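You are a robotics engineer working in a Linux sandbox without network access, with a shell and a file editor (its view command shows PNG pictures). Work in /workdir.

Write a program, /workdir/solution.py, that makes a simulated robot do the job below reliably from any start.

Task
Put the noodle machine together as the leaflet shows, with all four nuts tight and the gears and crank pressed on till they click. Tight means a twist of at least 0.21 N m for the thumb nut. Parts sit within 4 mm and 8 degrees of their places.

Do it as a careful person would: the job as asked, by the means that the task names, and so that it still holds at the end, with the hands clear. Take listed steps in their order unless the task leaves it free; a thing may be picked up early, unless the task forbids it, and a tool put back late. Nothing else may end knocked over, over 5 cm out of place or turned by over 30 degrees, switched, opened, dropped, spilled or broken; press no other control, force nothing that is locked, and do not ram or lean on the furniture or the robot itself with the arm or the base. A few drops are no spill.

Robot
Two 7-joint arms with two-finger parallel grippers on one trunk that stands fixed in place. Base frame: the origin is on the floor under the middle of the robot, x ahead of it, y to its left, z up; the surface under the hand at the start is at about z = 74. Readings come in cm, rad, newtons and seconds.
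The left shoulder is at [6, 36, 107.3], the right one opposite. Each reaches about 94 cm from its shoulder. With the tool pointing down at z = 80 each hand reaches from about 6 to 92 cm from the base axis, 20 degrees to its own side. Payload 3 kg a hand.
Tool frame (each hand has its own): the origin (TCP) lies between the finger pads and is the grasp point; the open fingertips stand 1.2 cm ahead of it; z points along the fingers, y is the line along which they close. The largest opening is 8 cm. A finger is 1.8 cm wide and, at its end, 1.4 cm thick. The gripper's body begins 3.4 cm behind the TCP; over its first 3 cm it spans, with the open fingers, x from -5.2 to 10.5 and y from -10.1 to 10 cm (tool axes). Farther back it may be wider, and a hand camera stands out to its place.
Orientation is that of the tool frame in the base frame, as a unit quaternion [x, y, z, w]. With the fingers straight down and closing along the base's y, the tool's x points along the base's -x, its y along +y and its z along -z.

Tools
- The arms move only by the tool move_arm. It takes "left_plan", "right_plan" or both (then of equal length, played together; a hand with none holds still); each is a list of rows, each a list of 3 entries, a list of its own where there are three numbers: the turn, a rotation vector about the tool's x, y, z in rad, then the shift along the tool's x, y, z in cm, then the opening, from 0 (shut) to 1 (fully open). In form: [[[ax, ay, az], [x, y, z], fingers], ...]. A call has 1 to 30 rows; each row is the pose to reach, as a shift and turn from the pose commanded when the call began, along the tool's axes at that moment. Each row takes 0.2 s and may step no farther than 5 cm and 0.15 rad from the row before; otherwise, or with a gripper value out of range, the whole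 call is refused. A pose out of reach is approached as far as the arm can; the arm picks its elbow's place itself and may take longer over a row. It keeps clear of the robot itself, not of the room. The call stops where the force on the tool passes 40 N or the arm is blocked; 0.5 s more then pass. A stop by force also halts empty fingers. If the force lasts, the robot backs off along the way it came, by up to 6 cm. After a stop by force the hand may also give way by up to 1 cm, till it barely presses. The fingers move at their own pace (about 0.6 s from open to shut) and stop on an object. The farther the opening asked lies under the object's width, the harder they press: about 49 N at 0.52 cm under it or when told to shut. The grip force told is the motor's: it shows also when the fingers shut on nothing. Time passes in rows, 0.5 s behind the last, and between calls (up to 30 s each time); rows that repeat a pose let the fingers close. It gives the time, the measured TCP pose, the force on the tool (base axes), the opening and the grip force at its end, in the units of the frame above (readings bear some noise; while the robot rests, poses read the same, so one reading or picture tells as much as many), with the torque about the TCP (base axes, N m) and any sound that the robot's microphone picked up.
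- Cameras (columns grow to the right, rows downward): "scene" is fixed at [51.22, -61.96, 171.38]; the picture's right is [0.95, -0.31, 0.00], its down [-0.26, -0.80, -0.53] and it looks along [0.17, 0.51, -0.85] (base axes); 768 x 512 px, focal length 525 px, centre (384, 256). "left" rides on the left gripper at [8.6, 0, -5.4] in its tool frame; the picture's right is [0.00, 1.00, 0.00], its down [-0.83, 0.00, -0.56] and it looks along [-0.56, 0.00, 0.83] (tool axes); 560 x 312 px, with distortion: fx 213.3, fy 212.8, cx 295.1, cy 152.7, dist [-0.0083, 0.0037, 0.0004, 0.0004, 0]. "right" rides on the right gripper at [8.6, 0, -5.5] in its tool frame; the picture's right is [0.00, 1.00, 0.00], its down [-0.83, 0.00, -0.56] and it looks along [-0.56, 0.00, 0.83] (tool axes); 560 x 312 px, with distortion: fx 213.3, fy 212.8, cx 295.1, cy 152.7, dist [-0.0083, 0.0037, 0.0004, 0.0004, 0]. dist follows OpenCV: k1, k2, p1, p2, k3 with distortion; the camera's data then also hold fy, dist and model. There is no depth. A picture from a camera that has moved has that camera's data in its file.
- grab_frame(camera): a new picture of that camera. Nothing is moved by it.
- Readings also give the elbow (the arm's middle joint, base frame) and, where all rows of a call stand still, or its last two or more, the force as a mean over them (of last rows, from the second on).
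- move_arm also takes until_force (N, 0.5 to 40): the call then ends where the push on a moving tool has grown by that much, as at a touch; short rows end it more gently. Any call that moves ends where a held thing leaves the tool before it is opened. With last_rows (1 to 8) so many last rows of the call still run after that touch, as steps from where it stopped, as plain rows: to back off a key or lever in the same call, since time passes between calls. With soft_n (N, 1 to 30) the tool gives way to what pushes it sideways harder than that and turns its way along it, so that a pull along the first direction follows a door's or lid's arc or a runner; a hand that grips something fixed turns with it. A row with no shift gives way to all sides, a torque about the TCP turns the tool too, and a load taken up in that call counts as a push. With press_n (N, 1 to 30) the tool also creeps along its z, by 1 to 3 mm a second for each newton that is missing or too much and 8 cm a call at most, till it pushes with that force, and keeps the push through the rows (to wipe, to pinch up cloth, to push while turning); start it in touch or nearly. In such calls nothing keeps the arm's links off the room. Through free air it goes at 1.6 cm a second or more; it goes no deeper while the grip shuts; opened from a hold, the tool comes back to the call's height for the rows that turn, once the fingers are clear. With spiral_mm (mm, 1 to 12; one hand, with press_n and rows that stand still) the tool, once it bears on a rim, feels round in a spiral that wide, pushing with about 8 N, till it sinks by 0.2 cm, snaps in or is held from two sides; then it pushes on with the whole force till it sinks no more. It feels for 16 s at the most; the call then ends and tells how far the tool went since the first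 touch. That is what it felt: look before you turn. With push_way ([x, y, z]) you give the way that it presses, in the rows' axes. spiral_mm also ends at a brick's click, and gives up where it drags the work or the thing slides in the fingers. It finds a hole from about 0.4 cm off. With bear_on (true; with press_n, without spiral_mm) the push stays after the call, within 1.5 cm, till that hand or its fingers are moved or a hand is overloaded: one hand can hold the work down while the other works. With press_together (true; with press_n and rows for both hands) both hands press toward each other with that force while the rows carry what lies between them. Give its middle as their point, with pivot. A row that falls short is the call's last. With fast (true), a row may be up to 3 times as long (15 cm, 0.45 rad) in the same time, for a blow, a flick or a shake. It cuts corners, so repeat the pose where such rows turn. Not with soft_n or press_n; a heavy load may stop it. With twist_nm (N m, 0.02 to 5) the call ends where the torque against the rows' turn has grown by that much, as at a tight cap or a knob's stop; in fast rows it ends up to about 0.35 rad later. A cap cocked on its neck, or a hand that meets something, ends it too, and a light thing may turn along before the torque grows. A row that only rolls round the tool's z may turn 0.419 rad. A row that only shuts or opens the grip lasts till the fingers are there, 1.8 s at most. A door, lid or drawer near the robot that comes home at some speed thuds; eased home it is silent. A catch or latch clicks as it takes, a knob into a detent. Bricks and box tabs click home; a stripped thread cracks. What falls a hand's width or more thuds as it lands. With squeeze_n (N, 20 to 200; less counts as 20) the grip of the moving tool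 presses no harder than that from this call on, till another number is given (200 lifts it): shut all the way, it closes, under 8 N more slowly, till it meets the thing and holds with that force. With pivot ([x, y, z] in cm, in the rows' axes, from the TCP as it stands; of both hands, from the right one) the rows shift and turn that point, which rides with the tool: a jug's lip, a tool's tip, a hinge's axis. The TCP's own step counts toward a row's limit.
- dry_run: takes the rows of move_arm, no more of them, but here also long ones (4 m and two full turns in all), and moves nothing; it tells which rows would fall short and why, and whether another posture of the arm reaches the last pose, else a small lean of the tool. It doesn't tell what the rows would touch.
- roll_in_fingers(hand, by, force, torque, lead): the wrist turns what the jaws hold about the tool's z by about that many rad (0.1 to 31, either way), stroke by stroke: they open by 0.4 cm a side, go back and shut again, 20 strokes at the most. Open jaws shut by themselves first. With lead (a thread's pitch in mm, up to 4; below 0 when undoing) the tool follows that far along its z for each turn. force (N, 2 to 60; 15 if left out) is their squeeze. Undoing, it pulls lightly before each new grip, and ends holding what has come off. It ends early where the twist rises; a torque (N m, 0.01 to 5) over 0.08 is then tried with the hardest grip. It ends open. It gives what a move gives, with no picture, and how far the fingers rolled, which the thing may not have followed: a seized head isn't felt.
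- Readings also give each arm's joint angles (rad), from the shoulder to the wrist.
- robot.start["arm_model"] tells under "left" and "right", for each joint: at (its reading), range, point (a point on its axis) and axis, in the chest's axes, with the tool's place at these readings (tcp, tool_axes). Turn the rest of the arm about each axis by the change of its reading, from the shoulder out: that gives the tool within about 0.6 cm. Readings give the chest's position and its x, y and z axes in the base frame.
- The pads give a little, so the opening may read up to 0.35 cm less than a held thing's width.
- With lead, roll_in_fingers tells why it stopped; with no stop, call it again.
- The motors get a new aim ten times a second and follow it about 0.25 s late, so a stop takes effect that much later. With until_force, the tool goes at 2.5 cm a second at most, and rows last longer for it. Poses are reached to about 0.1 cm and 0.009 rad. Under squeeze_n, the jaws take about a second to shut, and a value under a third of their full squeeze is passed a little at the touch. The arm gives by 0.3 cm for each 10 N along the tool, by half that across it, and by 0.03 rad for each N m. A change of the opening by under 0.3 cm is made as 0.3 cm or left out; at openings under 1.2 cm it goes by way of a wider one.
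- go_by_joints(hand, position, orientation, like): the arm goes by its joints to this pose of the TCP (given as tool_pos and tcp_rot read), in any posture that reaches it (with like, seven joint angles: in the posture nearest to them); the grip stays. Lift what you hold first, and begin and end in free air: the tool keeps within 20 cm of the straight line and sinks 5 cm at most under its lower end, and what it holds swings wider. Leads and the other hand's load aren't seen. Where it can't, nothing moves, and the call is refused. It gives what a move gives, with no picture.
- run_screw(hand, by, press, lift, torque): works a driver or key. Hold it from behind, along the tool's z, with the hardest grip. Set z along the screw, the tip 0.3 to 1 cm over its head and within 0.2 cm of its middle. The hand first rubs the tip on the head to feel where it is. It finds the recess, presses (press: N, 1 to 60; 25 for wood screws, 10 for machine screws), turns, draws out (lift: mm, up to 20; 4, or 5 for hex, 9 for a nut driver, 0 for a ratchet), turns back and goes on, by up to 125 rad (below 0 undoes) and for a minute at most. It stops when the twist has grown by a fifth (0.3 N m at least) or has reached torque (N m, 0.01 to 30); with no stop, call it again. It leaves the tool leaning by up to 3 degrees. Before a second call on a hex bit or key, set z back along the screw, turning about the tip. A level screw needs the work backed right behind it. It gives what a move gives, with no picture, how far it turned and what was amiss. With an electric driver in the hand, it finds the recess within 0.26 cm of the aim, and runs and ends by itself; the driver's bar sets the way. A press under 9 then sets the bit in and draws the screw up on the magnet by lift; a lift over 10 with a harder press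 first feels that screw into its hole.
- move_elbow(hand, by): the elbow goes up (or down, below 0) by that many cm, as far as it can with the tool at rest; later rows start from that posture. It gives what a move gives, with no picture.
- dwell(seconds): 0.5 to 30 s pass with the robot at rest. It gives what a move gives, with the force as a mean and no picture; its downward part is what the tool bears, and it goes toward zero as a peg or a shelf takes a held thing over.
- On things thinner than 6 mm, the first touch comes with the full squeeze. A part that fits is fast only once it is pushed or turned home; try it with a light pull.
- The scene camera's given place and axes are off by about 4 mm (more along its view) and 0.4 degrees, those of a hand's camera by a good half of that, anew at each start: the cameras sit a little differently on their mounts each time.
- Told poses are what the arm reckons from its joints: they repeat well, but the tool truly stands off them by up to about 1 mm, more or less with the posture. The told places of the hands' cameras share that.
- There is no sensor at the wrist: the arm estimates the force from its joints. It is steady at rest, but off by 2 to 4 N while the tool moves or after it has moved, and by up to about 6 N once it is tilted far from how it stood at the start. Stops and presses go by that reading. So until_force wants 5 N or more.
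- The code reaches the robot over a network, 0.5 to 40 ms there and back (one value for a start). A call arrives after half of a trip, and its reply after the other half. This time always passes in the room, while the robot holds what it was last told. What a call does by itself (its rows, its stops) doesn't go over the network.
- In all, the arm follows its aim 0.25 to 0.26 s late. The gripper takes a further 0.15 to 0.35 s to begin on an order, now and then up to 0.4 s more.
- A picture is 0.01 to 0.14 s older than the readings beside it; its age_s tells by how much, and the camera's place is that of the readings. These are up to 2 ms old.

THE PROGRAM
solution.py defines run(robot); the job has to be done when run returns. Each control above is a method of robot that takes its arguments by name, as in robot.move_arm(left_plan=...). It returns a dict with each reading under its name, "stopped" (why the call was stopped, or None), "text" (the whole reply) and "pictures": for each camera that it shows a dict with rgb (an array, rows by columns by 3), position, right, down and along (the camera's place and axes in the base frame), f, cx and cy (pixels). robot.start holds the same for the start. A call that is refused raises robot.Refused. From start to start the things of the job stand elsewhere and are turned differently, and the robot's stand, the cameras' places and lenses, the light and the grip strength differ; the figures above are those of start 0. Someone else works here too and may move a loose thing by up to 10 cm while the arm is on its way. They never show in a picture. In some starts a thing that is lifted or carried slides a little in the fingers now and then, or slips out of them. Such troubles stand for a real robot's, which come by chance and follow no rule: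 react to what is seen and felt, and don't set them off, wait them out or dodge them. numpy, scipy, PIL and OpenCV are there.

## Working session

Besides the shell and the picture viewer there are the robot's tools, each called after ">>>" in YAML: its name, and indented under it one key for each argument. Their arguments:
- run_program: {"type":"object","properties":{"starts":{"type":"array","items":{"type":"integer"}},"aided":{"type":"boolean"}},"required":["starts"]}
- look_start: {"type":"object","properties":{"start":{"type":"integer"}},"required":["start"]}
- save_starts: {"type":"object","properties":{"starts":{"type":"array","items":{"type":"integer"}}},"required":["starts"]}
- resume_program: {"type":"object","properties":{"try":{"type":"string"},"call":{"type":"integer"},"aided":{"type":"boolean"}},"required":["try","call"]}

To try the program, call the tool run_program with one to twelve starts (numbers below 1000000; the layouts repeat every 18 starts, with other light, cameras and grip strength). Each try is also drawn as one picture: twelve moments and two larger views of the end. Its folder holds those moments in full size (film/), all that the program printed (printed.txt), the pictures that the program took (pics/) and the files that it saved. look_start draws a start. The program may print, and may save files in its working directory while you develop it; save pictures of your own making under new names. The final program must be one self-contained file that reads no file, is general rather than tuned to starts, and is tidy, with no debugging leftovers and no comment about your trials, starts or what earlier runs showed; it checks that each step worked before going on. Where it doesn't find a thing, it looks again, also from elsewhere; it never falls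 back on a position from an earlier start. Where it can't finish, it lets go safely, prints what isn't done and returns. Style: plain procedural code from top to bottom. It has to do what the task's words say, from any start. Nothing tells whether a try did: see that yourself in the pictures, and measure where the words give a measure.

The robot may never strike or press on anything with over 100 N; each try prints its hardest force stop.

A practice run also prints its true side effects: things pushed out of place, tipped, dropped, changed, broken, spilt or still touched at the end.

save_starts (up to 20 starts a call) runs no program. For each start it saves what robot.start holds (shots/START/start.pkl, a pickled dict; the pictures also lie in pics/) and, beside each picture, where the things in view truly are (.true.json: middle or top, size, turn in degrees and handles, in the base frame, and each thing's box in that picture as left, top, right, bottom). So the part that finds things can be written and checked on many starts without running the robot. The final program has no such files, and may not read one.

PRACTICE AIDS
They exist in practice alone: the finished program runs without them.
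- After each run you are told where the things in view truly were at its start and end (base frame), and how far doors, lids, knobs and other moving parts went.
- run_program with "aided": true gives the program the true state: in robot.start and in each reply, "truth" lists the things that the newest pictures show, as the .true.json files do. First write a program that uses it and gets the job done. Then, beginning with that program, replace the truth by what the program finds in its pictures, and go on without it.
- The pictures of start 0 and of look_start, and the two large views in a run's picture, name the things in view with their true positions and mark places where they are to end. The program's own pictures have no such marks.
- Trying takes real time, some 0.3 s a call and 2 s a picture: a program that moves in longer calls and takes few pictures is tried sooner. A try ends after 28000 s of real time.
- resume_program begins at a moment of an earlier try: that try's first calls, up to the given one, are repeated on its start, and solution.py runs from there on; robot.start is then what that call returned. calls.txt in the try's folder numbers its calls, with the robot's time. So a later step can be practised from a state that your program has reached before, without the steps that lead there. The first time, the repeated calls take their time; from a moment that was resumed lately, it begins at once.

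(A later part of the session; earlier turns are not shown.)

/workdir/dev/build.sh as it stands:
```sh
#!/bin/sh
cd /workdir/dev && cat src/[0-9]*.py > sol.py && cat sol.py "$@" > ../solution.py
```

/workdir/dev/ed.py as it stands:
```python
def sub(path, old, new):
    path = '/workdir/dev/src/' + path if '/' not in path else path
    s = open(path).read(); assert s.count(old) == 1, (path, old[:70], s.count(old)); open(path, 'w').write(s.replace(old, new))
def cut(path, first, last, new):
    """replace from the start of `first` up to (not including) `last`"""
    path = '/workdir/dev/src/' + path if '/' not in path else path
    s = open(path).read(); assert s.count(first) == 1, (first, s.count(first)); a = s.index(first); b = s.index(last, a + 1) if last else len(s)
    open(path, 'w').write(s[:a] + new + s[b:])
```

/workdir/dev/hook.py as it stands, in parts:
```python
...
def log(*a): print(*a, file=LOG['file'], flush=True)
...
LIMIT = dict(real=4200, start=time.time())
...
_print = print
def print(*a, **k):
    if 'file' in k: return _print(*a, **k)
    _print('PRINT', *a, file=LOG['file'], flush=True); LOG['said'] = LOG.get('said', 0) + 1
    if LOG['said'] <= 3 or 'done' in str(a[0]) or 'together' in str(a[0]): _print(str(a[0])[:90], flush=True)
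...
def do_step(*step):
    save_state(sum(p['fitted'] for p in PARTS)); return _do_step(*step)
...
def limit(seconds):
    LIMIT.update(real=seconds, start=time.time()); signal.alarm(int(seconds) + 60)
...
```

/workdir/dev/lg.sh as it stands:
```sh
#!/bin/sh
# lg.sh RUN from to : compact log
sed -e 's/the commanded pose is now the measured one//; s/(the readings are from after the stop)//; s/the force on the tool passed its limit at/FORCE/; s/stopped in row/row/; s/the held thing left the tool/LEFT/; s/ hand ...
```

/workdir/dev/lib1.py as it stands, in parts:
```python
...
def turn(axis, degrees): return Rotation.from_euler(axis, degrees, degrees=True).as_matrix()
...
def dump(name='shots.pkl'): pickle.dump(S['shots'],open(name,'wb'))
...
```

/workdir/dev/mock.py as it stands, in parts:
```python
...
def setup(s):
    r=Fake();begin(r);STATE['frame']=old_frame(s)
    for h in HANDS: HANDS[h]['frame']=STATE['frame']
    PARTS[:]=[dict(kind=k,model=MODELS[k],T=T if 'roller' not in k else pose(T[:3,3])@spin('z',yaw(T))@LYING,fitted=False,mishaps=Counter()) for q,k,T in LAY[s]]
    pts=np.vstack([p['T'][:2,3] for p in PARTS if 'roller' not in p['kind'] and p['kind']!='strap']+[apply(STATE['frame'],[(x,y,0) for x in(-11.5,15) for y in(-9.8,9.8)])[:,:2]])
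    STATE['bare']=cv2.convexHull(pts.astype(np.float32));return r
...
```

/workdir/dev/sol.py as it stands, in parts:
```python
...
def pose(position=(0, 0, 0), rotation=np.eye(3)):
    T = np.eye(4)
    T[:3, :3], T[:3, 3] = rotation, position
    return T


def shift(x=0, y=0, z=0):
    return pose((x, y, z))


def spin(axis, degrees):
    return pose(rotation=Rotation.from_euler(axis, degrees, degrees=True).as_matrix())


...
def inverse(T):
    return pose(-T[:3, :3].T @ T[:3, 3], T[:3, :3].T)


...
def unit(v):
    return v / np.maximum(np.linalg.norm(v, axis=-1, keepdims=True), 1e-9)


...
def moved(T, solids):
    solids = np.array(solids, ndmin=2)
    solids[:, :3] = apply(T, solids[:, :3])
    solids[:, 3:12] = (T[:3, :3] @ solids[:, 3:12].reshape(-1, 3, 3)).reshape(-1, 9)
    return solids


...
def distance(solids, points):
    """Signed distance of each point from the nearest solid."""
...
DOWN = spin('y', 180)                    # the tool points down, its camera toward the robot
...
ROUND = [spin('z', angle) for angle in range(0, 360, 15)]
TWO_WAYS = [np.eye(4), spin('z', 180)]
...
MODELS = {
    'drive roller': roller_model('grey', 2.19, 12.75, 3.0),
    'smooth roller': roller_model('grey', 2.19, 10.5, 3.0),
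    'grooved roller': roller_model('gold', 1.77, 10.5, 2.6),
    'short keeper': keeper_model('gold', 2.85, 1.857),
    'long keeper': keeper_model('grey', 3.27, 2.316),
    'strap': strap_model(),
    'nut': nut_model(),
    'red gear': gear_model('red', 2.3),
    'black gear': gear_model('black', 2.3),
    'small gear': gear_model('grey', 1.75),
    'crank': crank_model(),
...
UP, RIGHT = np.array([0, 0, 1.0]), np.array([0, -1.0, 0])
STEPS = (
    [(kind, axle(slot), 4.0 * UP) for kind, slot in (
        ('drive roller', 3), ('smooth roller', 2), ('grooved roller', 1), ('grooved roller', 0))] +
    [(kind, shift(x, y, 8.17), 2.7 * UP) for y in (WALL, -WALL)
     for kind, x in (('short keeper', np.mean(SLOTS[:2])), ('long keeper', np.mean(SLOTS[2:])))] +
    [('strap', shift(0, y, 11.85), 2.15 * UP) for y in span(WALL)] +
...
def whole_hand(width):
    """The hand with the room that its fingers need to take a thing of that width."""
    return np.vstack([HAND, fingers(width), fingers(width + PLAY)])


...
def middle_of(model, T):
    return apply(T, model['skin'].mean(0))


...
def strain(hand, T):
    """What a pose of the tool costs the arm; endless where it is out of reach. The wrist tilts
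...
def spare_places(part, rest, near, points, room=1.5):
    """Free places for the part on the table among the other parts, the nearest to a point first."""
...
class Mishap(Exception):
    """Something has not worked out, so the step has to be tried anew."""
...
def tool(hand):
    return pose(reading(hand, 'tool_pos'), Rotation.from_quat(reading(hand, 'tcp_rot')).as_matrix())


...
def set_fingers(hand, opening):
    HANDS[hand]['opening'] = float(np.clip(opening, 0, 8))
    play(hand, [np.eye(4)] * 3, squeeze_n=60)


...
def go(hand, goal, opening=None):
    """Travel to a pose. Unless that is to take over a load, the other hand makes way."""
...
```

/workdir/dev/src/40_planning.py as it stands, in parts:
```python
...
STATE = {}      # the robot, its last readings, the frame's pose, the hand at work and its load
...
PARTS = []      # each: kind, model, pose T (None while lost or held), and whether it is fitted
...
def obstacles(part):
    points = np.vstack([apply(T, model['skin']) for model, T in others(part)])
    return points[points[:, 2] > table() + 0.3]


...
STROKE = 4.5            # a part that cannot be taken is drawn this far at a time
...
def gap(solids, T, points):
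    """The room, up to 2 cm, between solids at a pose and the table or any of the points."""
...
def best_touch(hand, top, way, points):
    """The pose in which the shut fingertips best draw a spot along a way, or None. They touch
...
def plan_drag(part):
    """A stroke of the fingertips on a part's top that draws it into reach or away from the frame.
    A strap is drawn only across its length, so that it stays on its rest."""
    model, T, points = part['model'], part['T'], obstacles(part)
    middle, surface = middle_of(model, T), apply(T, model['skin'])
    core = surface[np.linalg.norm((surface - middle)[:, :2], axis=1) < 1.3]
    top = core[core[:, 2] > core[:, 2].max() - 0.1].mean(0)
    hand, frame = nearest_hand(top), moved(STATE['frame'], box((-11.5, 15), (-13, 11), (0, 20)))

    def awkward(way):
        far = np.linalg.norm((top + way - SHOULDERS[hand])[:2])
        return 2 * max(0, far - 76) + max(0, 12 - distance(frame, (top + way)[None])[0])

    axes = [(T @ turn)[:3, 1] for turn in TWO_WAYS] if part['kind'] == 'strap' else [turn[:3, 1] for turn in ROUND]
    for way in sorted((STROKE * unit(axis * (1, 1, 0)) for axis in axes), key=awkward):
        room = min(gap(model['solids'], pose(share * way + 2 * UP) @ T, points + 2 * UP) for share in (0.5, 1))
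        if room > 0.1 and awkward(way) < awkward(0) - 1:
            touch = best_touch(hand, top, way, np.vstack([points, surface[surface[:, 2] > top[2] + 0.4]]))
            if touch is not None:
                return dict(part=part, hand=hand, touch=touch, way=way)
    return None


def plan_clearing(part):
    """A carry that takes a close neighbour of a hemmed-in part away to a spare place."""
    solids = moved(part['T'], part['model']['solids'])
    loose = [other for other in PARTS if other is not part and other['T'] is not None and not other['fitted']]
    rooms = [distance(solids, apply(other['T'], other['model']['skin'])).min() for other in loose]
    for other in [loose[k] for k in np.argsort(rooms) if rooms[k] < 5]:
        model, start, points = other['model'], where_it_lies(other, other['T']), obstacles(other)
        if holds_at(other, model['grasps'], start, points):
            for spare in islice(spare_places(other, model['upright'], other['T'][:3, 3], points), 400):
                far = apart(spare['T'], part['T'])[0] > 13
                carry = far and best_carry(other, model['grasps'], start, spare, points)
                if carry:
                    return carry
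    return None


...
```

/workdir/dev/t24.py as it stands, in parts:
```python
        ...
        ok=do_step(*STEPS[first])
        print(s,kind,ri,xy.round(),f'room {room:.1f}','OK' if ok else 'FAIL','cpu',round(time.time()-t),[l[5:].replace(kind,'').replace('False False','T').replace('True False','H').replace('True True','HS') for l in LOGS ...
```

```bash
cd /workdir/dev; python3 - <<'E'
from ed import *
cut('40_planning.py',"    axes = [(T @ turn)[:3, 1] for turn in TWO_WAYS]",'def plan_clearing(part):','''    turns = [T @ turn for turn in TWO_WAYS] if part['kind'] == 'strap' else ROUND
    ways = sorted((STROKE * unit(turn[:3, 1] * (1, 1, 0)) for turn in turns), key=awkward)
    in_the_way = np.vstack([points, surface[surface[:, 2] > top[2] + 0.4]])
    for way in (way for way in ways if awkward(way) < awkward(0) - 1):
        if all(gap(model['solids'], pose(share * way + 2 * UP) @ T, points + 2 * UP) > 0.1 for share in (0.5, 1)):
            spots = [top + aside * unit(np.cross(UP, way)) for aside in (0, 2, -2)]
            for spot in spots[:1] + [spot for spot in spots[1:] if distance(moved(T, model['solids']), spot[None]) < 0.1]:
                touch = best_touch(hand, spot, way, in_the_way)
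                if touch is not None:
                    return dict(part=part, hand=hand, touch=touch, way=way)
    return None


''')
E
sh build.sh hook.py; cat > t36.py <<'E'
"""rescue planning on parts that fell anywhere near home, incl. close to the frame: t36.py seed count [kinds]"""
from mock import *
import mock
rng=np.random.default_rng(int(sys.argv[1]))
kinds=sys.argv[3].split(',') if len(sys.argv)>3 else ['nut','short keeper','long keeper','red gear','small gear','crank','chute']
def _search(part): part['T']=part['last']
sol.search=_search
for it in range(int(sys.argv[2])):
  for kind in kinds:
    m=MODELS[kind]
    for ri,rest in enumerate(m['rests']):
        if ri==0 or 'keeper' in kind and ri==3: continue
        s=int(rng.integers(18));r=setup(s);first=int(rng.choice([i for i,st in enumerate(STEPS) if st[0]==kind]))
        for i,(k,T,w) in enumerate(STEPS[:first]):
            p=min((p for p in PARTS if p['kind']==k and not p['fitted']),key=lambda p:-p['T'][1,3]);p.update(T=STATE['frame']@T,fitted=True)
        loose=[p for p in PARTS if p['kind']==kind and not p['fitted']];part=loose[0];home=part['T'][:2,3]
        for p in loose[1:]: p['kind']='x'
        for _ in range(300):
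            xy=home+rng.normal(0,4,2)+(0,3);T=shift(*xy,74)@spin('z',rng.uniform(0,360))@rest
            if xy[0]>55 and gap(m['solids'],shift(z=2)@T,obstacles(part)+2*UP)>0.1: break
        part['T']=T;room=gap(m['solids'],shift(z=2)@T,obstacles(part)+2*UP);LOGS[:]=[];t=time.time();STATE['hand']='right'
        pickle.dump(dict(parts=[{k:v for k,v in p.items() if k!='model'} for p in PARTS],s=s,first=first),open(f'/tmp/case_{sys.argv[1]}_{it}_{kind[:5]}_{ri}.pkl'.replace(' ','_'),'wb'))
        ok=do_step(*STEPS[first])
        print(it,s,kind,ri,xy.round(),f'room {room:.1f}','OK' if ok else 'FAIL','cpu',round(time.time()-t),[l[5:].replace(kind,'').replace('False False','T').replace('True False','H').replace('True True','HS') for l in LOGS],flush=True)
E
export OMP_NUM_THREADS=1; (python3 t36.py 1 3 > ra.txt 2>&1 &); python3 mock.py "[9]" | cut -c1-300;  timeout 480 python3 t36.py 2 3 > rb.txt 2>&1; cat ra.txt rb.txt | cut -c1-220
```

```text
9 cpu 52 robot 1791 calls 401 fitted 20 ['plan drag strap left [-4.43 -0.78  0.  ] False [91. 16.]', 'plan nut right 0.7 False False [ 60. -22.]']
0 8 nut 1 [ 78. -23.] room 1.4 OK cpu 1 []
0 4 nut 2 [ 69. -31.] room 0.8 OK cpu 21 ['small gear right 0.1 T [ 82. -32.]', ' left 6.8 HS [60.  4.]']
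0 11 nut 3 [ 69. -39.] room 2.0 OK cpu 18 [' left 6.0 H [ 60. -22.]']
0 14 short keeper 1 [ 62. -29.] room 0.2 OK cpu 16 [' left 8.4 HS [65.  4.]']
0 17 short keeper 2 [ 56. -33.] room 0.6 OK cpu 15 [' left 5.8 HS [66.  4.]']
0 0 long keeper 1 [ 56. -26.] room 2.0 OK cpu 14 [' right 4.2 T [ 62. -23.]']
0 13 long keeper 2 [ 59. -32.] room 2.0 OK cpu 13 [' left 5.8 HS [ 74. -11.]']
0 7 red gear 1 [ 77. -49.] room 2.0 OK cpu 14 [' left 5.5 H [ 60. -22.]']
0 11 red gear 2 [ 82. -41.] room 1.8 OK cpu 13 [' left 4.9 H [ 60. -22.]']
0 3 red gear 3 [ 83. -47.] room 2.0 OK cpu 15 [' left 4.3 H [ 60. -22.]']
0 10 small gear 1 [ 76. -17.] room 2.0 OK cpu 63 [' right 3.4 T [ 60. -12.]', ' right 7.3 H [ 60. -12.]']
0 9 small gear 2 [ 79. -18.] room 2.0 OK cpu 18 ['drag  right [-0.  -4.5  0. ] False [ 79. -18.]', 'drag  right [-1.16 -4.35  0.  ] False [ 79. -23.]', ' left 6.3 H [ 60. -22.]']
0 12 small gear 3 [ 77. -26.] room 1.2 OK cpu 31 [' left 4.5 H [ 60. -22.]']
0 3 crank 1 [ 67. -50.] room 2.0 OK cpu 18 [' left 7.7 H [ 56. -22.]']
0 16 crank 2 [ 71. -48.] room 2.0 OK cpu 19 [' left 7.7 H [ 56. -22.]']
0 0 chute 1 [ 91. -27.] room 2.0 OK cpu 33 [' left 5.4 H [ 54. -22.]']
1 15 nut 1 [ 69. -37.] room 2.0 OK cpu 2 []
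1 6 nut 2 [ 66. -38.] room 2.0 OK cpu 22 [' left 5.5 HS [ 60. -10.]']
1 8 nut 3 [ 73. -30.] room 0.9 OK cpu 26 [' left 6.0 H [ 60. -22.]']
1 1 short keeper 1 [ 62. -27.] room 2.0 OK cpu 57 [' right 1.5 T [ 59. -24.]', ' left 8.1 HS [ 65. -11.]']
1 15 short keeper 2 [ 63. -25.] room 2.0 OK cpu 20 [' left 5.3 HS [ 65. -11.]']
1 2 long keeper 1 [ 61. -23.] room 1.9 OK cpu 23 [' left 8.3 HS [75.  4.]']
1 9 long keeper 2 [ 64. -22.] room 0.2 OK cpu 19 [' left 5.8 HS [75.  4.]']
1 4 red gear 1 [ 79. -51.] room 2.0 OK cpu 28 [' left 5.2 H [ 60. -22.]']
0 15 nut 1 [ 68. -27.] room 2.0 OK cpu 1 []
0 6 nut 2 [ 72. -34.] room 2.0 OK cpu 47 ['small gear right 0.0 T [ 84. -30.]', ' left 5.9 H [ 60. -22.]']
0 10 nut 3 [ 65. -13.] room 2.0 OK cpu 17 [' left 5.6 HS [60. 14.]']
0 13 short keeper 1 [ 63. -29.] room 1.9 OK cpu 11 [' left 8.6 HS [66.  4.]']
0 0 short keeper 2 [ 63. -26.] room 0.1 OK cpu 73 [' left 5.9 HS [66.  4.]']
0 15 long keeper 1 [ 57. -30.] room 2.0 OK cpu 15 [' right 7.6 HS [ 73. -11.]']
0 10 long keeper 2 [ 57. -20.] room 2.0 OK cpu 15 [' left 5.0 HS [74. -1.]']
0 10 red gear 1 [ 72. -38.] room 2.0 OK cpu 34 [' left 5.0 H [ 60. -12.]']
0 11 red gear 2 [ 76. -43.] room 2.0 OK cpu 28 [' left 4.6 H [ 60. -22.]']
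0 7 red gear 3 [ 72. -51.] room 2.0 OK cpu 32 [' left 4.3 H [ 60. -22.]']
0 11 small gear 1 [ 74. -24.] room 2.0 OK cpu 94 [' right 2.7 T [ 59. -22.]', ' right 6.1 H [ 60. -22.]']
0 6 small gear 2 [ 80. -31.] room 2.0 OK cpu 33 [' left 5.0 H [ 60. -22.]']
0 0 small gear 3 [ 75. -17.] room 2.0 OK cpu 40 [' left 5.6 H [ 60. -22.]']
0 15 crank 1 [ 61. -41.] room 2.0 OK cpu 25 [' right 4.1 T [ 59. -24.]', ' left 4.6 T [ 60. -22.]']
0 2 crank 2 [ 62. -41.] room 2.0 OK cpu 15 [' right 4.1 T [ 62. -21.]']
```

```bash
cd /workdir/dev; pkill -f t36.py; cat ra.txt rb.txt | grep -c OK; cat ra.txt rb.txt | grep -v OK | cut -c1-250
cat > u7.py <<'E'

RNG = {}
def upset(carry):
    part, hand, grasp = carry['part'], carry['hand'], carry['grasp']; rng = RNG['r']
    model, points = part['model'], obstacles(part)
    solids = np.vstack([whole_hand(8), moved(inverse(grasp['tool']), model['solids'])])
    near = part['home'][:3, 3] + np.r_[rng.normal(0, 3, 2), 0] + (0, rng.uniform(0, 8), 0)
    spot = next(spare_places(part, model['upright'], near, points, 1.5))['T'][:3, 3]
    want = rng.choice([0, -0.0, 0.45])
    for h in np.arange(6, 15):
        opts = [pose(spot + h * UP) @ spin('z', rng.uniform(0, 360)) @ spin('y', rng.uniform(40, 88)) @ spin('z', rng.uniform(0, 360)) @ DOWN for _ in range(150)]
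        opts = [o for o in opts if (o @ part['held'])[2, 2] < 0.5 and strain(hand, o) < 3 and gap(solids, o, points) > 0.8]
        if opts: break
    else: return
    go(hand, opts[0]); up = (tool(hand) @ part['held'])[2, 2]
    set_fingers(hand, 8); log('== DROPPED', part['kind'], 'up', round(up, 2), 'at', tool(hand)[:3, 3])
    part['upset'] = True
    raise Mishap('dev drop')
_take = take
def take(carry):
    part = carry['part']; up = part['T'][2, 2]
    if up < 0.98 and 'roller' not in part['kind']: log('== TAKING', part['kind'], 'up', part['T'][2, :3], middle_of(part['model'], part['T']))
    if not _take(carry): return False
    if carry['hand'] == 'right' and 'roller' not in part['kind'] and part['kind'] != 'strap' and not part.get('upset') and RNG['r'].random() < 0.55 and time.time() - LIMIT['start'] < 5000: upset(carry)
    return True
def turn_nut(nut, by, torque): return True
def tighten_nuts(): return True
_run = run
def run(robot):
    limit(7500); RNG['r'] = np.random.default_rng(int(robot.start['pictures']['scene']['rgb'].astype(int).sum()))
    try: _run(robot)
    except Exception: log(traceback.format_exc()); _print('CRASH')
E
sh build.sh hook.py u7.py
```

```text
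40
```

>>> run_program:
  starts: [27,28,30,34,35,21]
  aided: true

```text
start 27: the program ran to its end; ended at 1682 s after 808 calls; force stops 0; side effects: none; picture: runs/031_start27/film.png
truly, at the start (base frame, cm): grooved roller middle [58.5, 28.9, 76.6], turned 0.0 degrees; grooved roller middle [65.3, 28.8, 76.6], turned 0.0 degrees; smooth roller middle [72.1, 28.8, 77.0], turned 0.0 degrees; long drive roller middle [78.8, 27.6, 77.0], turned 0.0 degrees; short keeper middle [61.1, -18.9, 75.9], turned -60.0 degrees; short keeper middle [59.6, -33.0, 75.9], turned -99.0 degrees; long keeper middle [60.2, -25.0, 75.9], turned -95.0 degrees; long keeper middle [60.7, -37.9, 75.9], turned -85.0 degrees; top strap middle [87.1, 13.4, 75.6], turned -80.0 degrees; top strap middle [91.7, 14.2, 75.6], turned -80.0 degrees; feed chute middle [83.0, -30.2, 75.2], turned -107.0 degrees; thumb nut middle [68.1, -20.6, 74.8], turned -113.0 degrees; thumb nut middle [67.2, -25.8, 74.8], turned -88.0 degrees; thumb nut middle [71.1, -32.6, 74.8], turned -60.0 degrees; thumb nut middle [75.3, -46.1, 74.8], turned -78.0 degrees; small gear middle [77.5, -17.4, 75.1], turned -113.0 degrees
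truly, at the end (base frame, cm): grooved roller middle [66.6, -3.8, 81.5], turned 180.0 degrees; grooved roller middle [63.0, -3.8, 81.5], turned 0.0 degrees; smooth roller middle [71.2, -3.8, 81.5], turned 180.0 degrees; long drive roller middle [75.8, -4.9, 81.5], turned 0.0 degrees; short keeper middle [64.8, 4.5, 84.0], turned -90.0 degrees; short keeper middle [64.8, -10.5, 84.0], turned -90.0 degrees; long keeper middle [73.5, -10.5, 84.0], turned -90.0 degrees; long keeper middle [73.5, 4.5, 84.0], turned -90.0 degrees; top strap middle [69.6, -10.5, 86.3], turned 0.0 degrees; top strap middle [69.7, 4.4, 86.3], turned 0.0 degrees; feed chute middle [82.2, -3.0, 85.2], turned 90.0 degrees; thumb nut middle [60.3, 4.5, 88.1], turned -98.0 degrees; thumb nut middle [60.3, -10.5, 88.1], turned -179.0 degrees; thumb nut middle [78.9, 4.5, 88.1], turned -60.0 degrees; thumb nut middle [78.9, -10.5, 88.1], turned -167.0 degrees; small gear middle [63.0, -12.4, 81.5], turned -180.0 degrees
short keeper: dev drop
long keeper: dev drop
long keeper: dev drop
not done: tighten a nut, tighten a nut, tighten a nut, tighten a nut

start 28: the program ran to its end; ended at 491 s after 201 calls; force stops 0; side effects: none; picture: runs/031_start28/film.png
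truly, at the start (base frame, cm): grooved roller middle [58.5, 40.3, 76.6], turned -5.0 degrees; grooved roller middle [65.3, 39.7, 76.6], turned -5.0 degrees; smooth roller middle [72.1, 39.1, 77.0], turned -5.0 degrees; long drive roller middle [78.8, 37.4, 77.0], turned -5.0 degrees; short keeper middle [59.4, -6.5, 75.9], turned -98.0 degrees; short keeper middle [57.3, -20.8, 75.9], turned -106.0 degrees; long keeper middle [58.9, -12.8, 75.9], turned -101.0 degrees; long keeper middle [56.8, -27.4, 75.9], turned -86.0 degrees; top strap middle [89.7, 36.0, 75.6], turned -75.0 degrees; top strap middle [94.1, 37.2, 75.6], turned -75.0 degrees; feed chute middle [83.3, -22.5, 75.2], turned -86.0 degrees; thumb nut middle [69.0, -10.8, 74.8], turned -88.0 degrees; thumb nut middle [66.8, -19.6, 74.8], turned -74.0 degrees; thumb nut middle [64.5, -26.1, 74.8], turned -95.0 degrees; thumb nut middle [68.7, -33.8, 74.8], turned -97.0 degrees; small gear middle [79.7, -11.2, 75.1], turned -77.0 degrees
truly, at the end (base frame, cm): grooved roller middle [63.0, 6.1, 81.5], turned 180.0 degrees; grooved roller middle [66.7, 6.0, 81.5], turned 180.0 degrees; smooth roller middle [71.2, 6.0, 81.5], turned 0.0 degrees; long drive roller middle [75.9, 5.0, 81.5], turned 0.0 degrees; short keeper middle [60.8, -4.4, 76.7], turned 180.0 degrees; short keeper middle [64.9, 14.4, 84.0], turned -90.0 degrees; long keeper middle [73.5, 14.5, 84.0], turned -91.0 degrees; long keeper middle [56.8, -27.4, 75.9], turned -86.0 degrees; top strap middle [89.7, 36.0, 75.6], turned -75.0 degrees; top strap middle [94.1, 37.2, 75.6], turned -75.0 degrees; feed chute middle [83.3, -22.5, 75.2], turned -86.0 degrees; thumb nut middle [69.0, -10.8, 74.8], turned -88.0 degrees; thumb nut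 middle [66.8, -19.6, 74.8], turned -74.0 degrees; thumb nut middle [64.5, -26.1, 74.8], turned -95.0 degrees; thumb nut middle [68.7, -33.8, 74.8], turned -97.0 degrees; small gear middle [79.7, -11.2, 75.1], turned -77.0 degrees
short keeper: dev drop
a short keeper is not to be found
not done: fit a long keeper, fit a short keeper, fit a strap, fit a strap, fit a nut, fit

start 30: the program ran to its end; ended at 1160 s after 490 calls; force stops 0; side effects: none; picture: runs/031_start30/film.png
truly, at the start (base frame, cm): grooved roller middle [58.2, 25.1, 76.6], turned -8.0 degrees; grooved roller middle [64.9, 24.1, 76.6], turned -8.0 degrees; smooth roller middle [71.7, 23.1, 77.0], turned -8.0 degrees; long drive roller middle [78.2, 21.1, 77.0], turned -8.0 degrees; short keeper middle [59.3, -20.2, 75.9], turned -79.0 degrees; short keeper middle [57.8, -29.6, 75.9], turned -74.0 degrees; long keeper middle [60.3, -24.9, 75.9], turned -84.0 degrees; long keeper middle [59.2, -36.7, 75.9], turned -56.0 degrees; top strap middle [89.2, 24.8, 75.6], turned -101.0 degrees; top strap middle [93.8, 23.9, 75.6], turned -101.0 degrees; feed chute middle [82.7, -27.6, 75.2], turned -88.0 degrees; thumb nut middle [68.1, -17.8, 74.8], turned -88.0 degrees; thumb nut middle [73.8, -19.3, 74.8], turned -88.0 degrees; thumb nut middle [66.0, -33.8, 74.8], turned -116.0 degrees; thumb nut middle [63.4, -42.6, 74.8], turned -95.0 degrees; small gear middle [80.2, -17.7, 75.1], turned -89.0 degrees
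truly, at the end (base frame, cm): grooved roller middle [66.7, -4.0, 81.5], turned 180.0 degrees; grooved roller middle [63.0, -4.0, 81.5], turned 180.0 degrees; smooth roller middle [71.2, -3.9, 81.5], turned 180.0 degrees; long drive roller middle [75.8, -5.1, 81.5], turned 0.0 degrees; short keeper middle [64.8, 4.5, 84.0], turned -90.0 degrees; short keeper middle [64.8, -10.5, 84.0], turned 90.0 degrees; long keeper middle [73.5, -10.5, 84.0], turned 90.0 degrees; long keeper middle [73.5, 4.5, 84.0], turned -90.0 degrees; top strap middle [84.8, 25.4, 74.4], turned 79.0 degrees; top strap middle [93.8, 23.9, 75.6], turned -101.0 degrees; feed chute middle [82.7, -27.6, 75.2], turned -88.0 degrees; thumb nut middle [68.1, -17.8, 74.8], turned -88.0 degrees; thumb nut middle [73.8, -19.3, 74.8], turned -88.0 degrees; thumb nut middle [66.0, -33.8, 74.8], turned -116.0 degrees; thumb nut middle [63.4, -42.6, 74.8], turned -95.0 degrees; small gear middle [80.2, -17.7, 75.1], turned -89.0 degrees
short keeper: dev drop
long keeper: dev drop
long keeper: stopped in row 1 (right hand): the held thing left the tool; the commanded po
not done: fit a strap, fit a strap, fit a nut, fit a nut, fit a nut, fit a nut, fit a red

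start 34: the program ran to its end; ended at 1986 s after 1005 calls; force stops 29, the hardest at 57 N; side effects: none; picture: runs/031_start34/film.png
truly, at the start (base frame, cm): grooved roller middle [57.4, 23.8, 76.6], turned 1.0 degrees; grooved roller middle [64.2, 23.9, 76.6], turned 1.0 degrees; smooth roller middle [71.0, 24.1, 77.0], turned 1.0 degrees; long drive roller middle [77.8, 23.2, 77.0], turned 1.0 degrees; short keeper middle [57.1, -17.8, 75.9], turned -98.0 degrees; short keeper middle [57.2, -29.1, 75.9], turned -90.0 degrees; long keeper middle [57.6, -23.0, 75.9], turned -82.0 degrees; long keeper middle [58.4, -35.5, 75.9], turned -105.0 degrees; top strap middle [86.9, 20.1, 75.6], turned -89.0 degrees; top strap middle [91.5, 20.2, 75.6], turned -89.0 degrees; feed chute middle [89.6, -29.4, 75.2], turned -98.0 degrees; thumb nut middle [67.6, -20.4, 74.8], turned -109.0 degrees; thumb nut middle [72.2, -28.4, 74.8], turned -96.0 degrees; thumb nut middle [66.6, -36.9, 74.8], turned -92.0 degrees; thumb nut middle [57.3, -43.1, 74.8], turned -67.0 degrees; small gear middle [80.5, -25.1, 75.1], turned -122.0 degrees
truly, at the end (base frame, cm): grooved roller middle [66.7, -3.9, 81.5], turned -180.0 degrees; grooved roller middle [63.0, -3.9, 81.5], turned 180.0 degrees; smooth roller middle [71.2, -3.8, 81.5], turned 180.0 degrees; long drive roller middle [75.9, -5.0, 81.5], turned 0.0 degrees; short keeper middle [64.8, 4.5, 84.0], turned 90.0 degrees; short keeper middle [64.8, -10.5, 84.0], turned -90.0 degrees; long keeper middle [73.5, 4.5, 84.0], turned 90.0 degrees; long keeper middle [73.5, -10.5, 84.0], turned 90.0 degrees; top strap middle [69.7, -10.4, 86.3], turned 0.0 degrees; top strap middle [69.6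, 4.4, 86.3], turned 0.0 degrees; feed chute middle [89.6, -29.4, 75.2], turned -98.0 degrees; thumb nut middle [69.1, -19.1, 74.8], turned -75.0 degrees; thumb nut middle [60.3, 4.5, 88.1], turned -65.0 degrees; thumb nut middle [78.9, 4.5, 88.1], turned -77.0 degrees; thumb nut middle [78.9, -10.5, 88.1], turned -38.0 degrees; small gear middle [80.5, -25.1, 75.1], turned -122.0 degrees
short keeper: it is not where it was
short keeper: dev drop
short keeper: the hands cannot meet
not done: fit a nut, fit a red gear, fit a black gear, fit a small gear, fit a small gear,

start 35: the program ran to its end; ended at 1015 s after 413 calls; force stops 1, the hardest at 40 N; side effects: nm keeper long1 on the floor; picture: runs/031_start35/film.png
truly, at the start (base frame, cm): grooved roller middle [58.8, 31.7, 76.6], turned -4.0 degrees; grooved roller middle [65.6, 31.2, 76.6], turned -4.0 degrees; smooth roller middle [72.4, 30.7, 77.0], turned -4.0 degrees; long drive roller middle [79.1, 29.1, 77.0], turned -4.0 degrees; short keeper middle [56.9, -16.9, 75.9], turned -112.0 degrees; short keeper middle [56.7, -32.5, 75.9], turned -80.0 degrees; long keeper middle [57.3, -23.3, 75.9], turned -80.0 degrees; long keeper middle [59.0, -37.2, 75.9], turned -97.0 degrees; top strap middle [87.5, 28.7, 75.6], turned -88.0 degrees; top strap middle [92.1, 28.9, 75.6], turned -88.0 degrees; feed chute middle [88.0, -29.0, 75.2], turned -94.0 degrees; thumb nut middle [64.4, -20.5, 74.8], turned -79.0 degrees; thumb nut middle [69.4, -27.1, 74.8], turned -106.0 degrees; thumb nut middle [71.4, -35.9, 74.8], turned -106.0 degrees; thumb nut middle [67.4, -42.6, 74.8], turned -77.0 degrees; small gear middle [74.2, -19.3, 75.1], turned -105.0 degrees
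truly, at the end (base frame, cm): grooved roller middle [63.0, -4.0, 81.5], turned 180.0 degrees; grooved roller middle [66.6, -4.0, 81.5], turned 180.0 degrees; smooth roller middle [71.2, -3.8, 81.5], turned 0.0 degrees; long drive roller middle [75.8, -5.0, 81.5], turned 0.0 degrees; short keeper middle [64.8, -10.6, 84.0], turned 90.0 degrees; short keeper middle [64.8, 4.5, 84.0], turned -90.0 degrees; long keeper middle [60.6, -30.8, 1.0], turned 173.0 degrees; long keeper middle [73.5, 4.4, 84.0], turned -90.0 degrees; top strap middle [87.5, 28.7, 75.6], turned -88.0 degrees; top strap middle [92.1, 28.9, 75.6], turned -88.0 degrees; feed chute middle [88.0, -29.0, 75.2], turned -94.0 degrees; thumb nut middle [73.7, -13.9, 75.5], turned -174.0 degrees; thumb nut middle [69.4, -27.1, 74.8], turned -106.0 degrees; thumb nut middle [71.4, -35.9, 74.8], turned -106.0 degrees; thumb nut middle [67.4, -42.6, 74.8], turned -77.0 degrees; small gear middle [74.2, -19.3, 75.1], turned -105.0 degrees
long keeper: dev drop
short keeper: stopped in row 11 (right hand): the held thing left the tool; the commanded 
short keeper: dev drop
not done: fit a long keeper, fit a strap, fit a strap, fit a nut, fit a nut, fit a nut, fi

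start 21: the program ran to its end; ended at 1728 s after 864 calls; force stops 3, the hardest at 55 N; side effects: none; picture: runs/031_start21/film.png
truly, at the start (base frame, cm): grooved roller middle [58.5, 28.3, 76.6], turned -14.0 degrees; grooved roller middle [65.1, 26.6, 76.6], turned -14.0 degrees; smooth roller middle [71.7, 24.9, 77.0], turned -14.0 degrees; long drive roller middle [78.0, 22.2, 77.0], turned -14.0 degrees; short keeper middle [58.9, -17.1, 75.9], turned -85.0 degrees; short keeper middle [61.2, -30.1, 75.9], turned -71.0 degrees; long keeper middle [57.5, -22.5, 75.9], turned -84.0 degrees; long keeper middle [60.2, -36.7, 75.9], turned -108.0 degrees; top strap middle [88.4, 17.2, 75.6], turned -77.0 degrees; top strap middle [92.9, 18.3, 75.6], turned -77.0 degrees; feed chute middle [90.8, -21.6, 75.2], turned -79.0 degrees; thumb nut middle [65.5, -20.3, 74.8], turned -122.0 degrees; thumb nut middle [75.2, -25.1, 74.8], turned -60.0 degrees; thumb nut middle [69.6, -37.5, 74.8], turned -86.0 degrees; thumb nut middle [70.3, -43.2, 74.8], turned -69.0 degrees; small gear middle [81.1, -17.4, 75.1], turned -112.0 degrees
truly, at the end (base frame, cm): grooved roller middle [63.0, -3.9, 81.5], turned -180.0 degrees; smooth roller middle [71.2, -3.8, 81.5], turned 0.0 degrees; long drive roller middle [75.8, -4.9, 81.5], turned 0.0 degrees; short keeper middle [64.8, -10.5, 84.0], turned 90.0 degrees; short keeper middle [64.8, 4.5, 84.0], turned -90.0 degrees; long keeper middle [73.5, -10.5, 84.0], turned 90.0 degrees; top strap middle [69.6, -10.4, 86.3], turned 0.0 degrees; top strap middle [69.7, 4.4, 86.3], turned 0.0 degrees; feed chute middle [90.8, -21.6, 75.2], turned -79.0 degrees; thumb nut middle [78.9, 4.5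, 88.1], turned -45.0 degrees; thumb nut middle [78.9, -10.5, 88.1], turned 101.0 degrees; small gear middle [66.6, -12.4, 81.5], turned 0.0 degrees; small gear middle [60.1, -21.9, 75.1], turned -45.0 degrees; large black gear middle [71.1, -12.4, 81.5], turned 180.0 degrees; large red gear middle [75.8, -12.4, 81.5], turned 180.0 degrees; crank middle [65.3, -50.4, 77.1], turned -128.0 degrees
long keeper: dev drop
long keeper: the hands cannot meet
nut: dev drop
not done: fit a small gear, fit a crank, fit a chute, tighten a nut, tighten a nut, tighte
```

```bash
cd /workdir/dev; f() { sh lg.sh $1 "$2" "$3" ${4:-175} | grep -vE "inspect|search|gripped|^== state"; }; echo "=== 30"; f 031_start30 "state 7" "xxx" | tail -62
```

```text
=== 30
[289 704s] held strap 0.90 [0.07 0.03 0.07 -0.03 0.33 0.1] w 1.86 p53
 [291] move_arm [84.59 24.91 77.71] [-0.6 1.4 0.6] 1.86 left hand out of reach, approached as far as the arm can: row 1 (row 1: joint 1, 2 at its end (1 is at the shoulder); s
[294 711s] plan strap left 0.6 False True [68.95 -10.54 86.82 -179.99 0.03 0.01] w 2.85 
[297 720s] close strap 0.12 [0. -0.2 0. -0. -0. -0.37] w 2.85 p54
PRINT strap: it is not where it was
[311 746s] spotted strap 0.77 [85.23 25.36 73.95 -0.09 -0.13 79.42] w 7.98 
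[311 746s] plan drag strap left [-4.42 0.83 -0.] False [84.97 25.41 76.25 165.13 -15.28 60.1] w 7.98 
[314 760s] close strap 0.84 [-0.01 -0.02 0.01 -0.06 0.03 -0.07] w 0.0 p61
[318 770s] plan strap left 2.2 False True [68.95 -10.54 87.12 -0.03 -179.99 -0.01] w 0.0 
[321 777s] close strap 0.18 [-0.12 0.09 0. 0. 0.01 -0.18] w 2.81 p62
PRINT strap: it is not where it was
[335 803s] spotted strap 0.76 [84.84 25.41 73.98 -0.1 -0.11 79.15] w 8.02 
[335 803s] plan strap left 2.6 False True [68.95 -10.54 87.12 -179.99 0.03 0.01] w 8.02 
[337 813s] close strap 0.69 [-0.01 0. -0.01 0. 0. -0.01] w 2.77 p69
 [339] move_arm [84.47 24.78 77.24] [-0.6 0.5 2.6] 2.77 left hand out of reach, approached as far as the arm can: row 5 (row 5: joint 1, 2 at its end (1 is at the shoulder); s
PRINT strap: the fingers met something on their way in
[353 845s] spotted strap 0.75 [84.84 25.44 73.97 -0.12 -0.11 79.1] w 7.94 
[353 845s] plan strap left 3.1 False True [68.95 -10.54 87.12 -0.03 -179.99 -0.01] w 7.94 
[355 854s] close strap 0.68 [-0.02 -0.02 0.01 0. 0.06 0.03] w 2.81 p76
 [357] move_arm [84.8 26.16 76.09] [-0.5 0.3 1.] 2.81 left hand out of reach, approached as far as the arm can: row 8 (row 8: joint 1, 2 at its end (1 is at the shoulder); sho
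PRINT strap: the fingers met something on their way in
[371 886s] spotted strap 0.75 [84.85 25.41 73.95 -0.11 -0.15 79.12] w 8.02 
[371 886s] plan strap left 3.5 False True [68.95 -10.54 87.12 -179.99 0.03 0.01] w 8.02 
[373 895s] close strap 0.69 [-0.04 -0. -0.01 0. -0.01 -0.01] w 2.81 p83
 [375] move_arm [84.53 24.89 77.56] [-0.8 0.1 1.5] 2.81 left hand out of reach, approached as far as the arm can: row 4 (row 4: joint 1, 2 at its end (1 is at the shoulder); s
PRINT strap: the fingers met something on their way in
[389 926s] spotted strap 0.76 [84.84 25.42 73.97 -0.09 -0.15 79.13] w 8.02 
[389 926s] plan strap left 3.3 False True [68.95 -10.54 87.22 -179.56 0.03 -12.55] w 8.02 
[391 936s] close strap 0.67 [-0.05 -0.03 -0.01 0. -0. 0.03] w 2.77 p90
 [392] move_arm [84.34 24.27 79.61] [-0.8 -1.2 1.3] 2.77 left hand out of reach, approached as far as the arm can: row 8 (row 8: joint 1, 2 at its end (1 is at the shoulder); 
PRINT strap: the fingers met something on their way in
[406 965s] spotted strap 0.75 [84.85 25.43 73.97 -0.1 -0.13 79.11] w 8.02 
[406 965s] plan strap left 3.6 False True [68.95 -10.54 87.12 -0.03 -179.99 -0.01] w 8.02 
[408 975s] close strap 0.70 [-0.02 -0.01 0.01 -0. 0.08 0.04] w 2.81 p97
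 [410] move_arm [84.79 26.16 76.8] [-0.9 -0.6 0.4] 2.81 left hand out of reach, approached as far as the arm can: row 6 (row 6: joint 1, 2 at its end (1 is at the shoulder); s
PRINT strap: the fingers met something on their way in
[424 1006s] spotted strap 0.75 [84.85 25.42 73.97 -0.09 -0.1 79.14] w 8.02 
[424 1006s] plan strap left 3.5 False True [68.95 -10.54 87.12 -179.99 0.03 0.01] w 8.02 
[426 1015s] close strap 0.68 [-0.02 -0.01 -0.01 0. -0.01 -0.01] w 2.77 p104
 [428] move_arm [84.61 24.73 77.22] [-0.9 0.2 0.4] 2.77 left hand out of reach, approached as far as the arm can: row 5 (row 5: joint 1, 2 at its end (1 is at the shoulder); s
PRINT strap: the fingers met something on their way in
[442 1046s] spotted strap 0.76 [84.83 25.41 73.96 -0.07 -0.18 79.14] w 7.94 
[442 1046s] plan strap left 3.9 False True [68.95 -10.54 87.22 -179.56 0.03 -12.55] w 7.94 
[444 1055s] close strap 0.69 [-0.06 -0.02 -0.01 0. 0. -0.01] w 2.85 p111
 [445] move_arm [84.41 24.01 82.27] [-0.8 0.9 1.3] 2.85 left hand out of reach, approached as far as the arm can: row 1 (row 1: joint 1 at its end (1 is at the shoulder); shor
PRINT strap: the fingers met something on their way in
 [448] move_arm [84.2 23.54 92.43] [-0.2 0.6 0.] 8.02 left hand out of reach, approached as far as the arm can: row 5 (row 5: joint 1 at its end (1 is at the shoulder); short 
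PRINT on the way to a viewpoint: the arm fell short
[460 1082s] spotted strap 0.76 [84.83 25.42 73.98 -0.06 -0.13 79.19] w 8.02 
[460 1082s] plan strap left 3.6 False True [68.95 -10.54 87.22 0.03 172.01 0.01] w 8.02 
 [462] move_arm [84.4 24.03 82.32] [-1.1 0.2 -0.7] 2.77 left hand out of reach, approached as far as the arm can: row 6 (row 6: joint 1 at its end (1 is at the shoulder); shor
PRINT strap: the arm fell short
[464 1099s] plan strap left 3.7 False True [70.29 -10.54 87.22 -179.56 0.03 -12.55] w 2.77 
[467 1108s] close strap 0.70 [-0.01 -0.02 -0.01 0. -0.01 -0.03] w 2.77 p118
 [468] move_arm [84.71 25.48 80.36] [0.4 -3.1 1.2] 2.77 left hand out of reach, approached as far as the arm can: row 6 (row 6: joint 1 at its end (1 is at the shoulder); shor
PRINT strap: the fingers met something on their way in
[482 1135s] spotted strap 0.75 [84.83 25.41 73.97 -0.12 -0.1 79.09] w 8.02 
[482 1135s] plan strap left 4.0 False True [68.95 -10.54 87.12 -0.03 -179.99 -0.01] w 8.02 
[484 1144s] close strap 0.69 [-0.02 -0.03 -0.01 -0. 0.01 0.07] w 2.77 p125
 [486] move_arm [84.75 26.11 76.5] [-1. -1.2 0.9] 2.77 left hand out of reach, approached as far as the arm can: row 7 (row 7: joint 1, 2 at its end (1 is at the shoulder); sh
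PRINT strap: the fingers met something on their way in
PRINT not done: fit a strap, fit a strap, fit a nut, fit a nut, fit a nut, fit a nut, fit a red gear, fit a black gear, fit a small gear, fit a small gear, fit a crank, fit a 
```

```bash
cd /workdir/dev; f() { sh lg.sh $1 "$2" "$3" ${4:-175} | grep -vE "inspect|search|gripped|^== state"; }; echo "=== 35"; f 031_start35 "state 6" "xxx" | tail -52; echo "=== 28"; f 031_start28 "state 6" xxx
```

```text
=== 35
[183 416s] close long keeper 0.55 [0. 0.02 -0.07 0.19 0.01 0.07] w 7.94 p32
[183 416s] spotted short keeper 0.63 [55.44 -13.81 74.01 -0.03 -0.12 144.7] w 7.94 
[183 416s] plan short keeper right 2.7 False True [66.25 -10.54 85.67 -0.05 -150.06 0.02] w 7.94 
[187 433s] close short keeper 0.74 [-0.01 0.04 0.01 -0. 0. -0.11] w 3.02 p36
== DROPPED short keeper up 0.29 at [58.04 -15.96 79.95]
PRINT short keeper: dev drop
[209 480s] close long keeper 0.61 [-0.03 -0.05 0.03 -1.32 0.03 0.1] w 8.0 p40
[209 480s] close nut 0.79 [-0.03 0.01 0.01 0.02 -0.02 0.02] w 8.0 p41
[209 480s] spotted short keeper 0.72 [59.46 -15.04 75.03 89.86 -6.02 -5.94] w 8.0 
[209 480s] plan nut right 2.8 False False [64. -28. 75.83 19.6 -148.89 5.25] w 8.0 
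[211 502s] close nut 0.76 [-0. 0.01 -0.01 -0. -0. -0.01] w 3.79 p45
 [216] move_arm [64.71 -20.05 80.98] [0.5 -0.1 -1.] 0.0 row 7 (right: LEFT; 
PRINT short keeper: row 7 (right: LEFT; 
[230 537s] close long keeper 0.60 [0.04 0. 0.01 -0.05 -0.13 -0.01] w 7.94 p49
[230 537s] close short keeper 0.70 [-0.01 -0.03 -0.01 -0.01 0.14 0.03] w 7.94 p50
[230 537s] spotted nut 0.76 [64.69 -20.1 74. 0.02 -0.02 -0.05] w 7.94 
[230 537s] plan nut right 3.5 False False [64. -28. 75.87 -36.44 -136. -13.26] w 7.94 
[232 561s] close nut 0.73 [-0.05 0.05 -0.01 0. 0. 0.] w 3.76 p54
== DROPPED nut up 0.26 at [68.01 -15.97 83.05]
PRINT short keeper: dev drop
[253 603s] close small gear 0.70 [0.04 -0.01 -0.03 0.03 -0. 0.08] w 8.0 p58
[253 603s] spotted nut 0.56 [73.73 -13.21 75.4 89.72 8.33 8.33] w 8.0 
[253 603s] plan short keeper right 3.0 False False [63.46 -22.41 75.48 -57.89 170.42 -0.13] w 8.0 
== TAKING short keeper up [0. 1. 0.] [59.16 -17.22 75.]
[256 632s] close short keeper 0.67 [0.02 -0. 0.01 0.02 -0.71 0.] w 6.7 p62
[262 646s] held short keeper 0.66 [-0.07 0.01 -0.01 -0.01 -1.46 -0.12] w 5.73 p63
[267 655s] plan short keeper left 8.0 True True [64.85 -10.54 85.58 0.04 159.94 -0.04] w 6.7 
== TAKING short keeper up [-0. -1. 0.] [64. -22. 75.03]
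[269 670s] close short keeper 0.76 [0.01 0.02 0.12 -0. -1.83 0.02] w 4.7 p64
 [274] dry_run [65.72 -23.59 78.72] [0.5 -0.4 -4.9] 3.71 left hand would fall short: row 30 (row 30: the arm would meet the other arm; short by 4.2 cm and 0.0 rad; no clear po
 [275] dry_run [65.72 -23.59 78.72] [0.5 -0.4 -4.9] 3.71 left hand would fall short: row 30 (row 30: the arm would meet the other arm; short by 3.4 cm and 0.0 rad; no clear po
 [276] dry_run [65.72 -23.59 78.72] [0.5 -0.4 -4.9] 3.71 left hand would fall short: row 30 (row 30: the arm would meet the other arm; short by 3.5 cm and 0.0 rad; no clear po
 [277] dry_run [65.72 -23.59 78.72] [0.5 -0.4 -4.9] 3.71 left hand would fall short: row 30 (row 30: the arm would meet the other arm; short by 3.4 cm and 0.0 rad; no clear po
 [278] dry_run [65.72 -23.59 78.72] [0.5 -0.4 -4.9] 3.71 left hand would fall short: row 30 (row 30: the arm would meet the other arm; short by 2.2 cm and 0.0 rad; no clear po
 [279] dry_run [65.72 -23.59 78.72] [0.5 -0.4 -4.9] 3.71 left hand would fall short: row 30 (row 30: the arm would meet the other arm; short by 2.0 cm and 0.0 rad; no clear po
 [280] dry_run [65.72 -23.59 78.72] [0.5 -0.4 -4.9] 3.71 every row is in reach
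 [281] dry_run [65.72 -23.59 78.72] [0.5 -0.4 -4.9] 3.71 every row is in reach
[284 686s] held short keeper 0.68 [0.03 0.05 0.08 -0.29 -0.01 0.34] w 3.71 p65
[298 726s] held short keeper 0.74 [0.09 -0.01 -0.07 -0.05 -0.68 -0.09] w 2.1 p66
[300 731s] short 0.03 [0.02 -0.06 -0.04 0.01 -0.14 -0.23] w 2.1 
[304 736s] seat short keeper 0.78 [-0.04 -0.05 0.08 0.04 -0.13 -0.1] w 2.59 p67
[304 736s] plan long keeper right 3.0 False False [58. -22. 77.5 -57.99 140. 15.54] w 2.59 
== TAKING long keeper up [-1. 0. 0.] [57.65 -22.68 77.28]
[309 757s] close long keeper 0.79 [-0. 0.03 0.06 1.21 -0.03 -0.02] w 3.01 p68
[316 772s] held long keeper 0.67 [-0. -0. -0.06 0.05 -0.67 -0.01] w 2.1 p69
[321 782s] plan long keeper right 0.5 False True [73.55 -10.54 85.43 0.05 179.94 -0.04] w 3.09 
[323 784s] close long keeper 0.72 [0.04 -0. 0.02 -0.01 -0.02 -0.2] w 3.09 p70
 [328] move_arm [59.5 -20.83 87.17] [1.1 0.1 -0.9] 0.0 row 7 (right: LEFT; 
PRINT long keeper: row 7 (right: LEFT; 
 [329] move_arm [59.43 -20.83 89.62] [0.2 -0.4 -1.1] 0.0 heard: thud, thud, thud
PRINT a long keeper is not to be found
PRINT not done: fit a long keeper, fit a strap, fit a strap, fit a nut, fit a nut, fit a nut, fit a nut, fit a red gear, fit a black gear, fit a small gear, fit a small gear, 
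=== 28
[133 307s] plan short keeper right 3.7 False False [58. -10. 77.06 0. 150. -0.] w 2.58 
[137 330s] close short keeper 0.63 [-0.01 0.03 -0. -0.06 -0.01 -0.19] w 6.71 p19
[143 344s] held short keeper 0.73 [0.05 0. -0.13 -0.04 -1.41 0.] w 5.72 p20
[148 353s] plan short keeper right 0.2 False True [64.72 -0.55 85.38 -0.17 -179.98 0.09] w 6.71 
[150 358s] close short keeper 0.57 [-0.06 -0.07 -0.01 -0. 0.01 0.95] w 3.0 p21
== DROPPED short keeper up 0.35 at [61.98 -5.97 83.99]
PRINT short keeper: dev drop
PRINT a short keeper is not to be found
PRINT not done: fit a long keeper, fit a short keeper, fit a strap, fit a strap, fit a nut, fit a nut, fit a nut, fit a nut, fit a red gear, fit a black gear, fit a small gear
```

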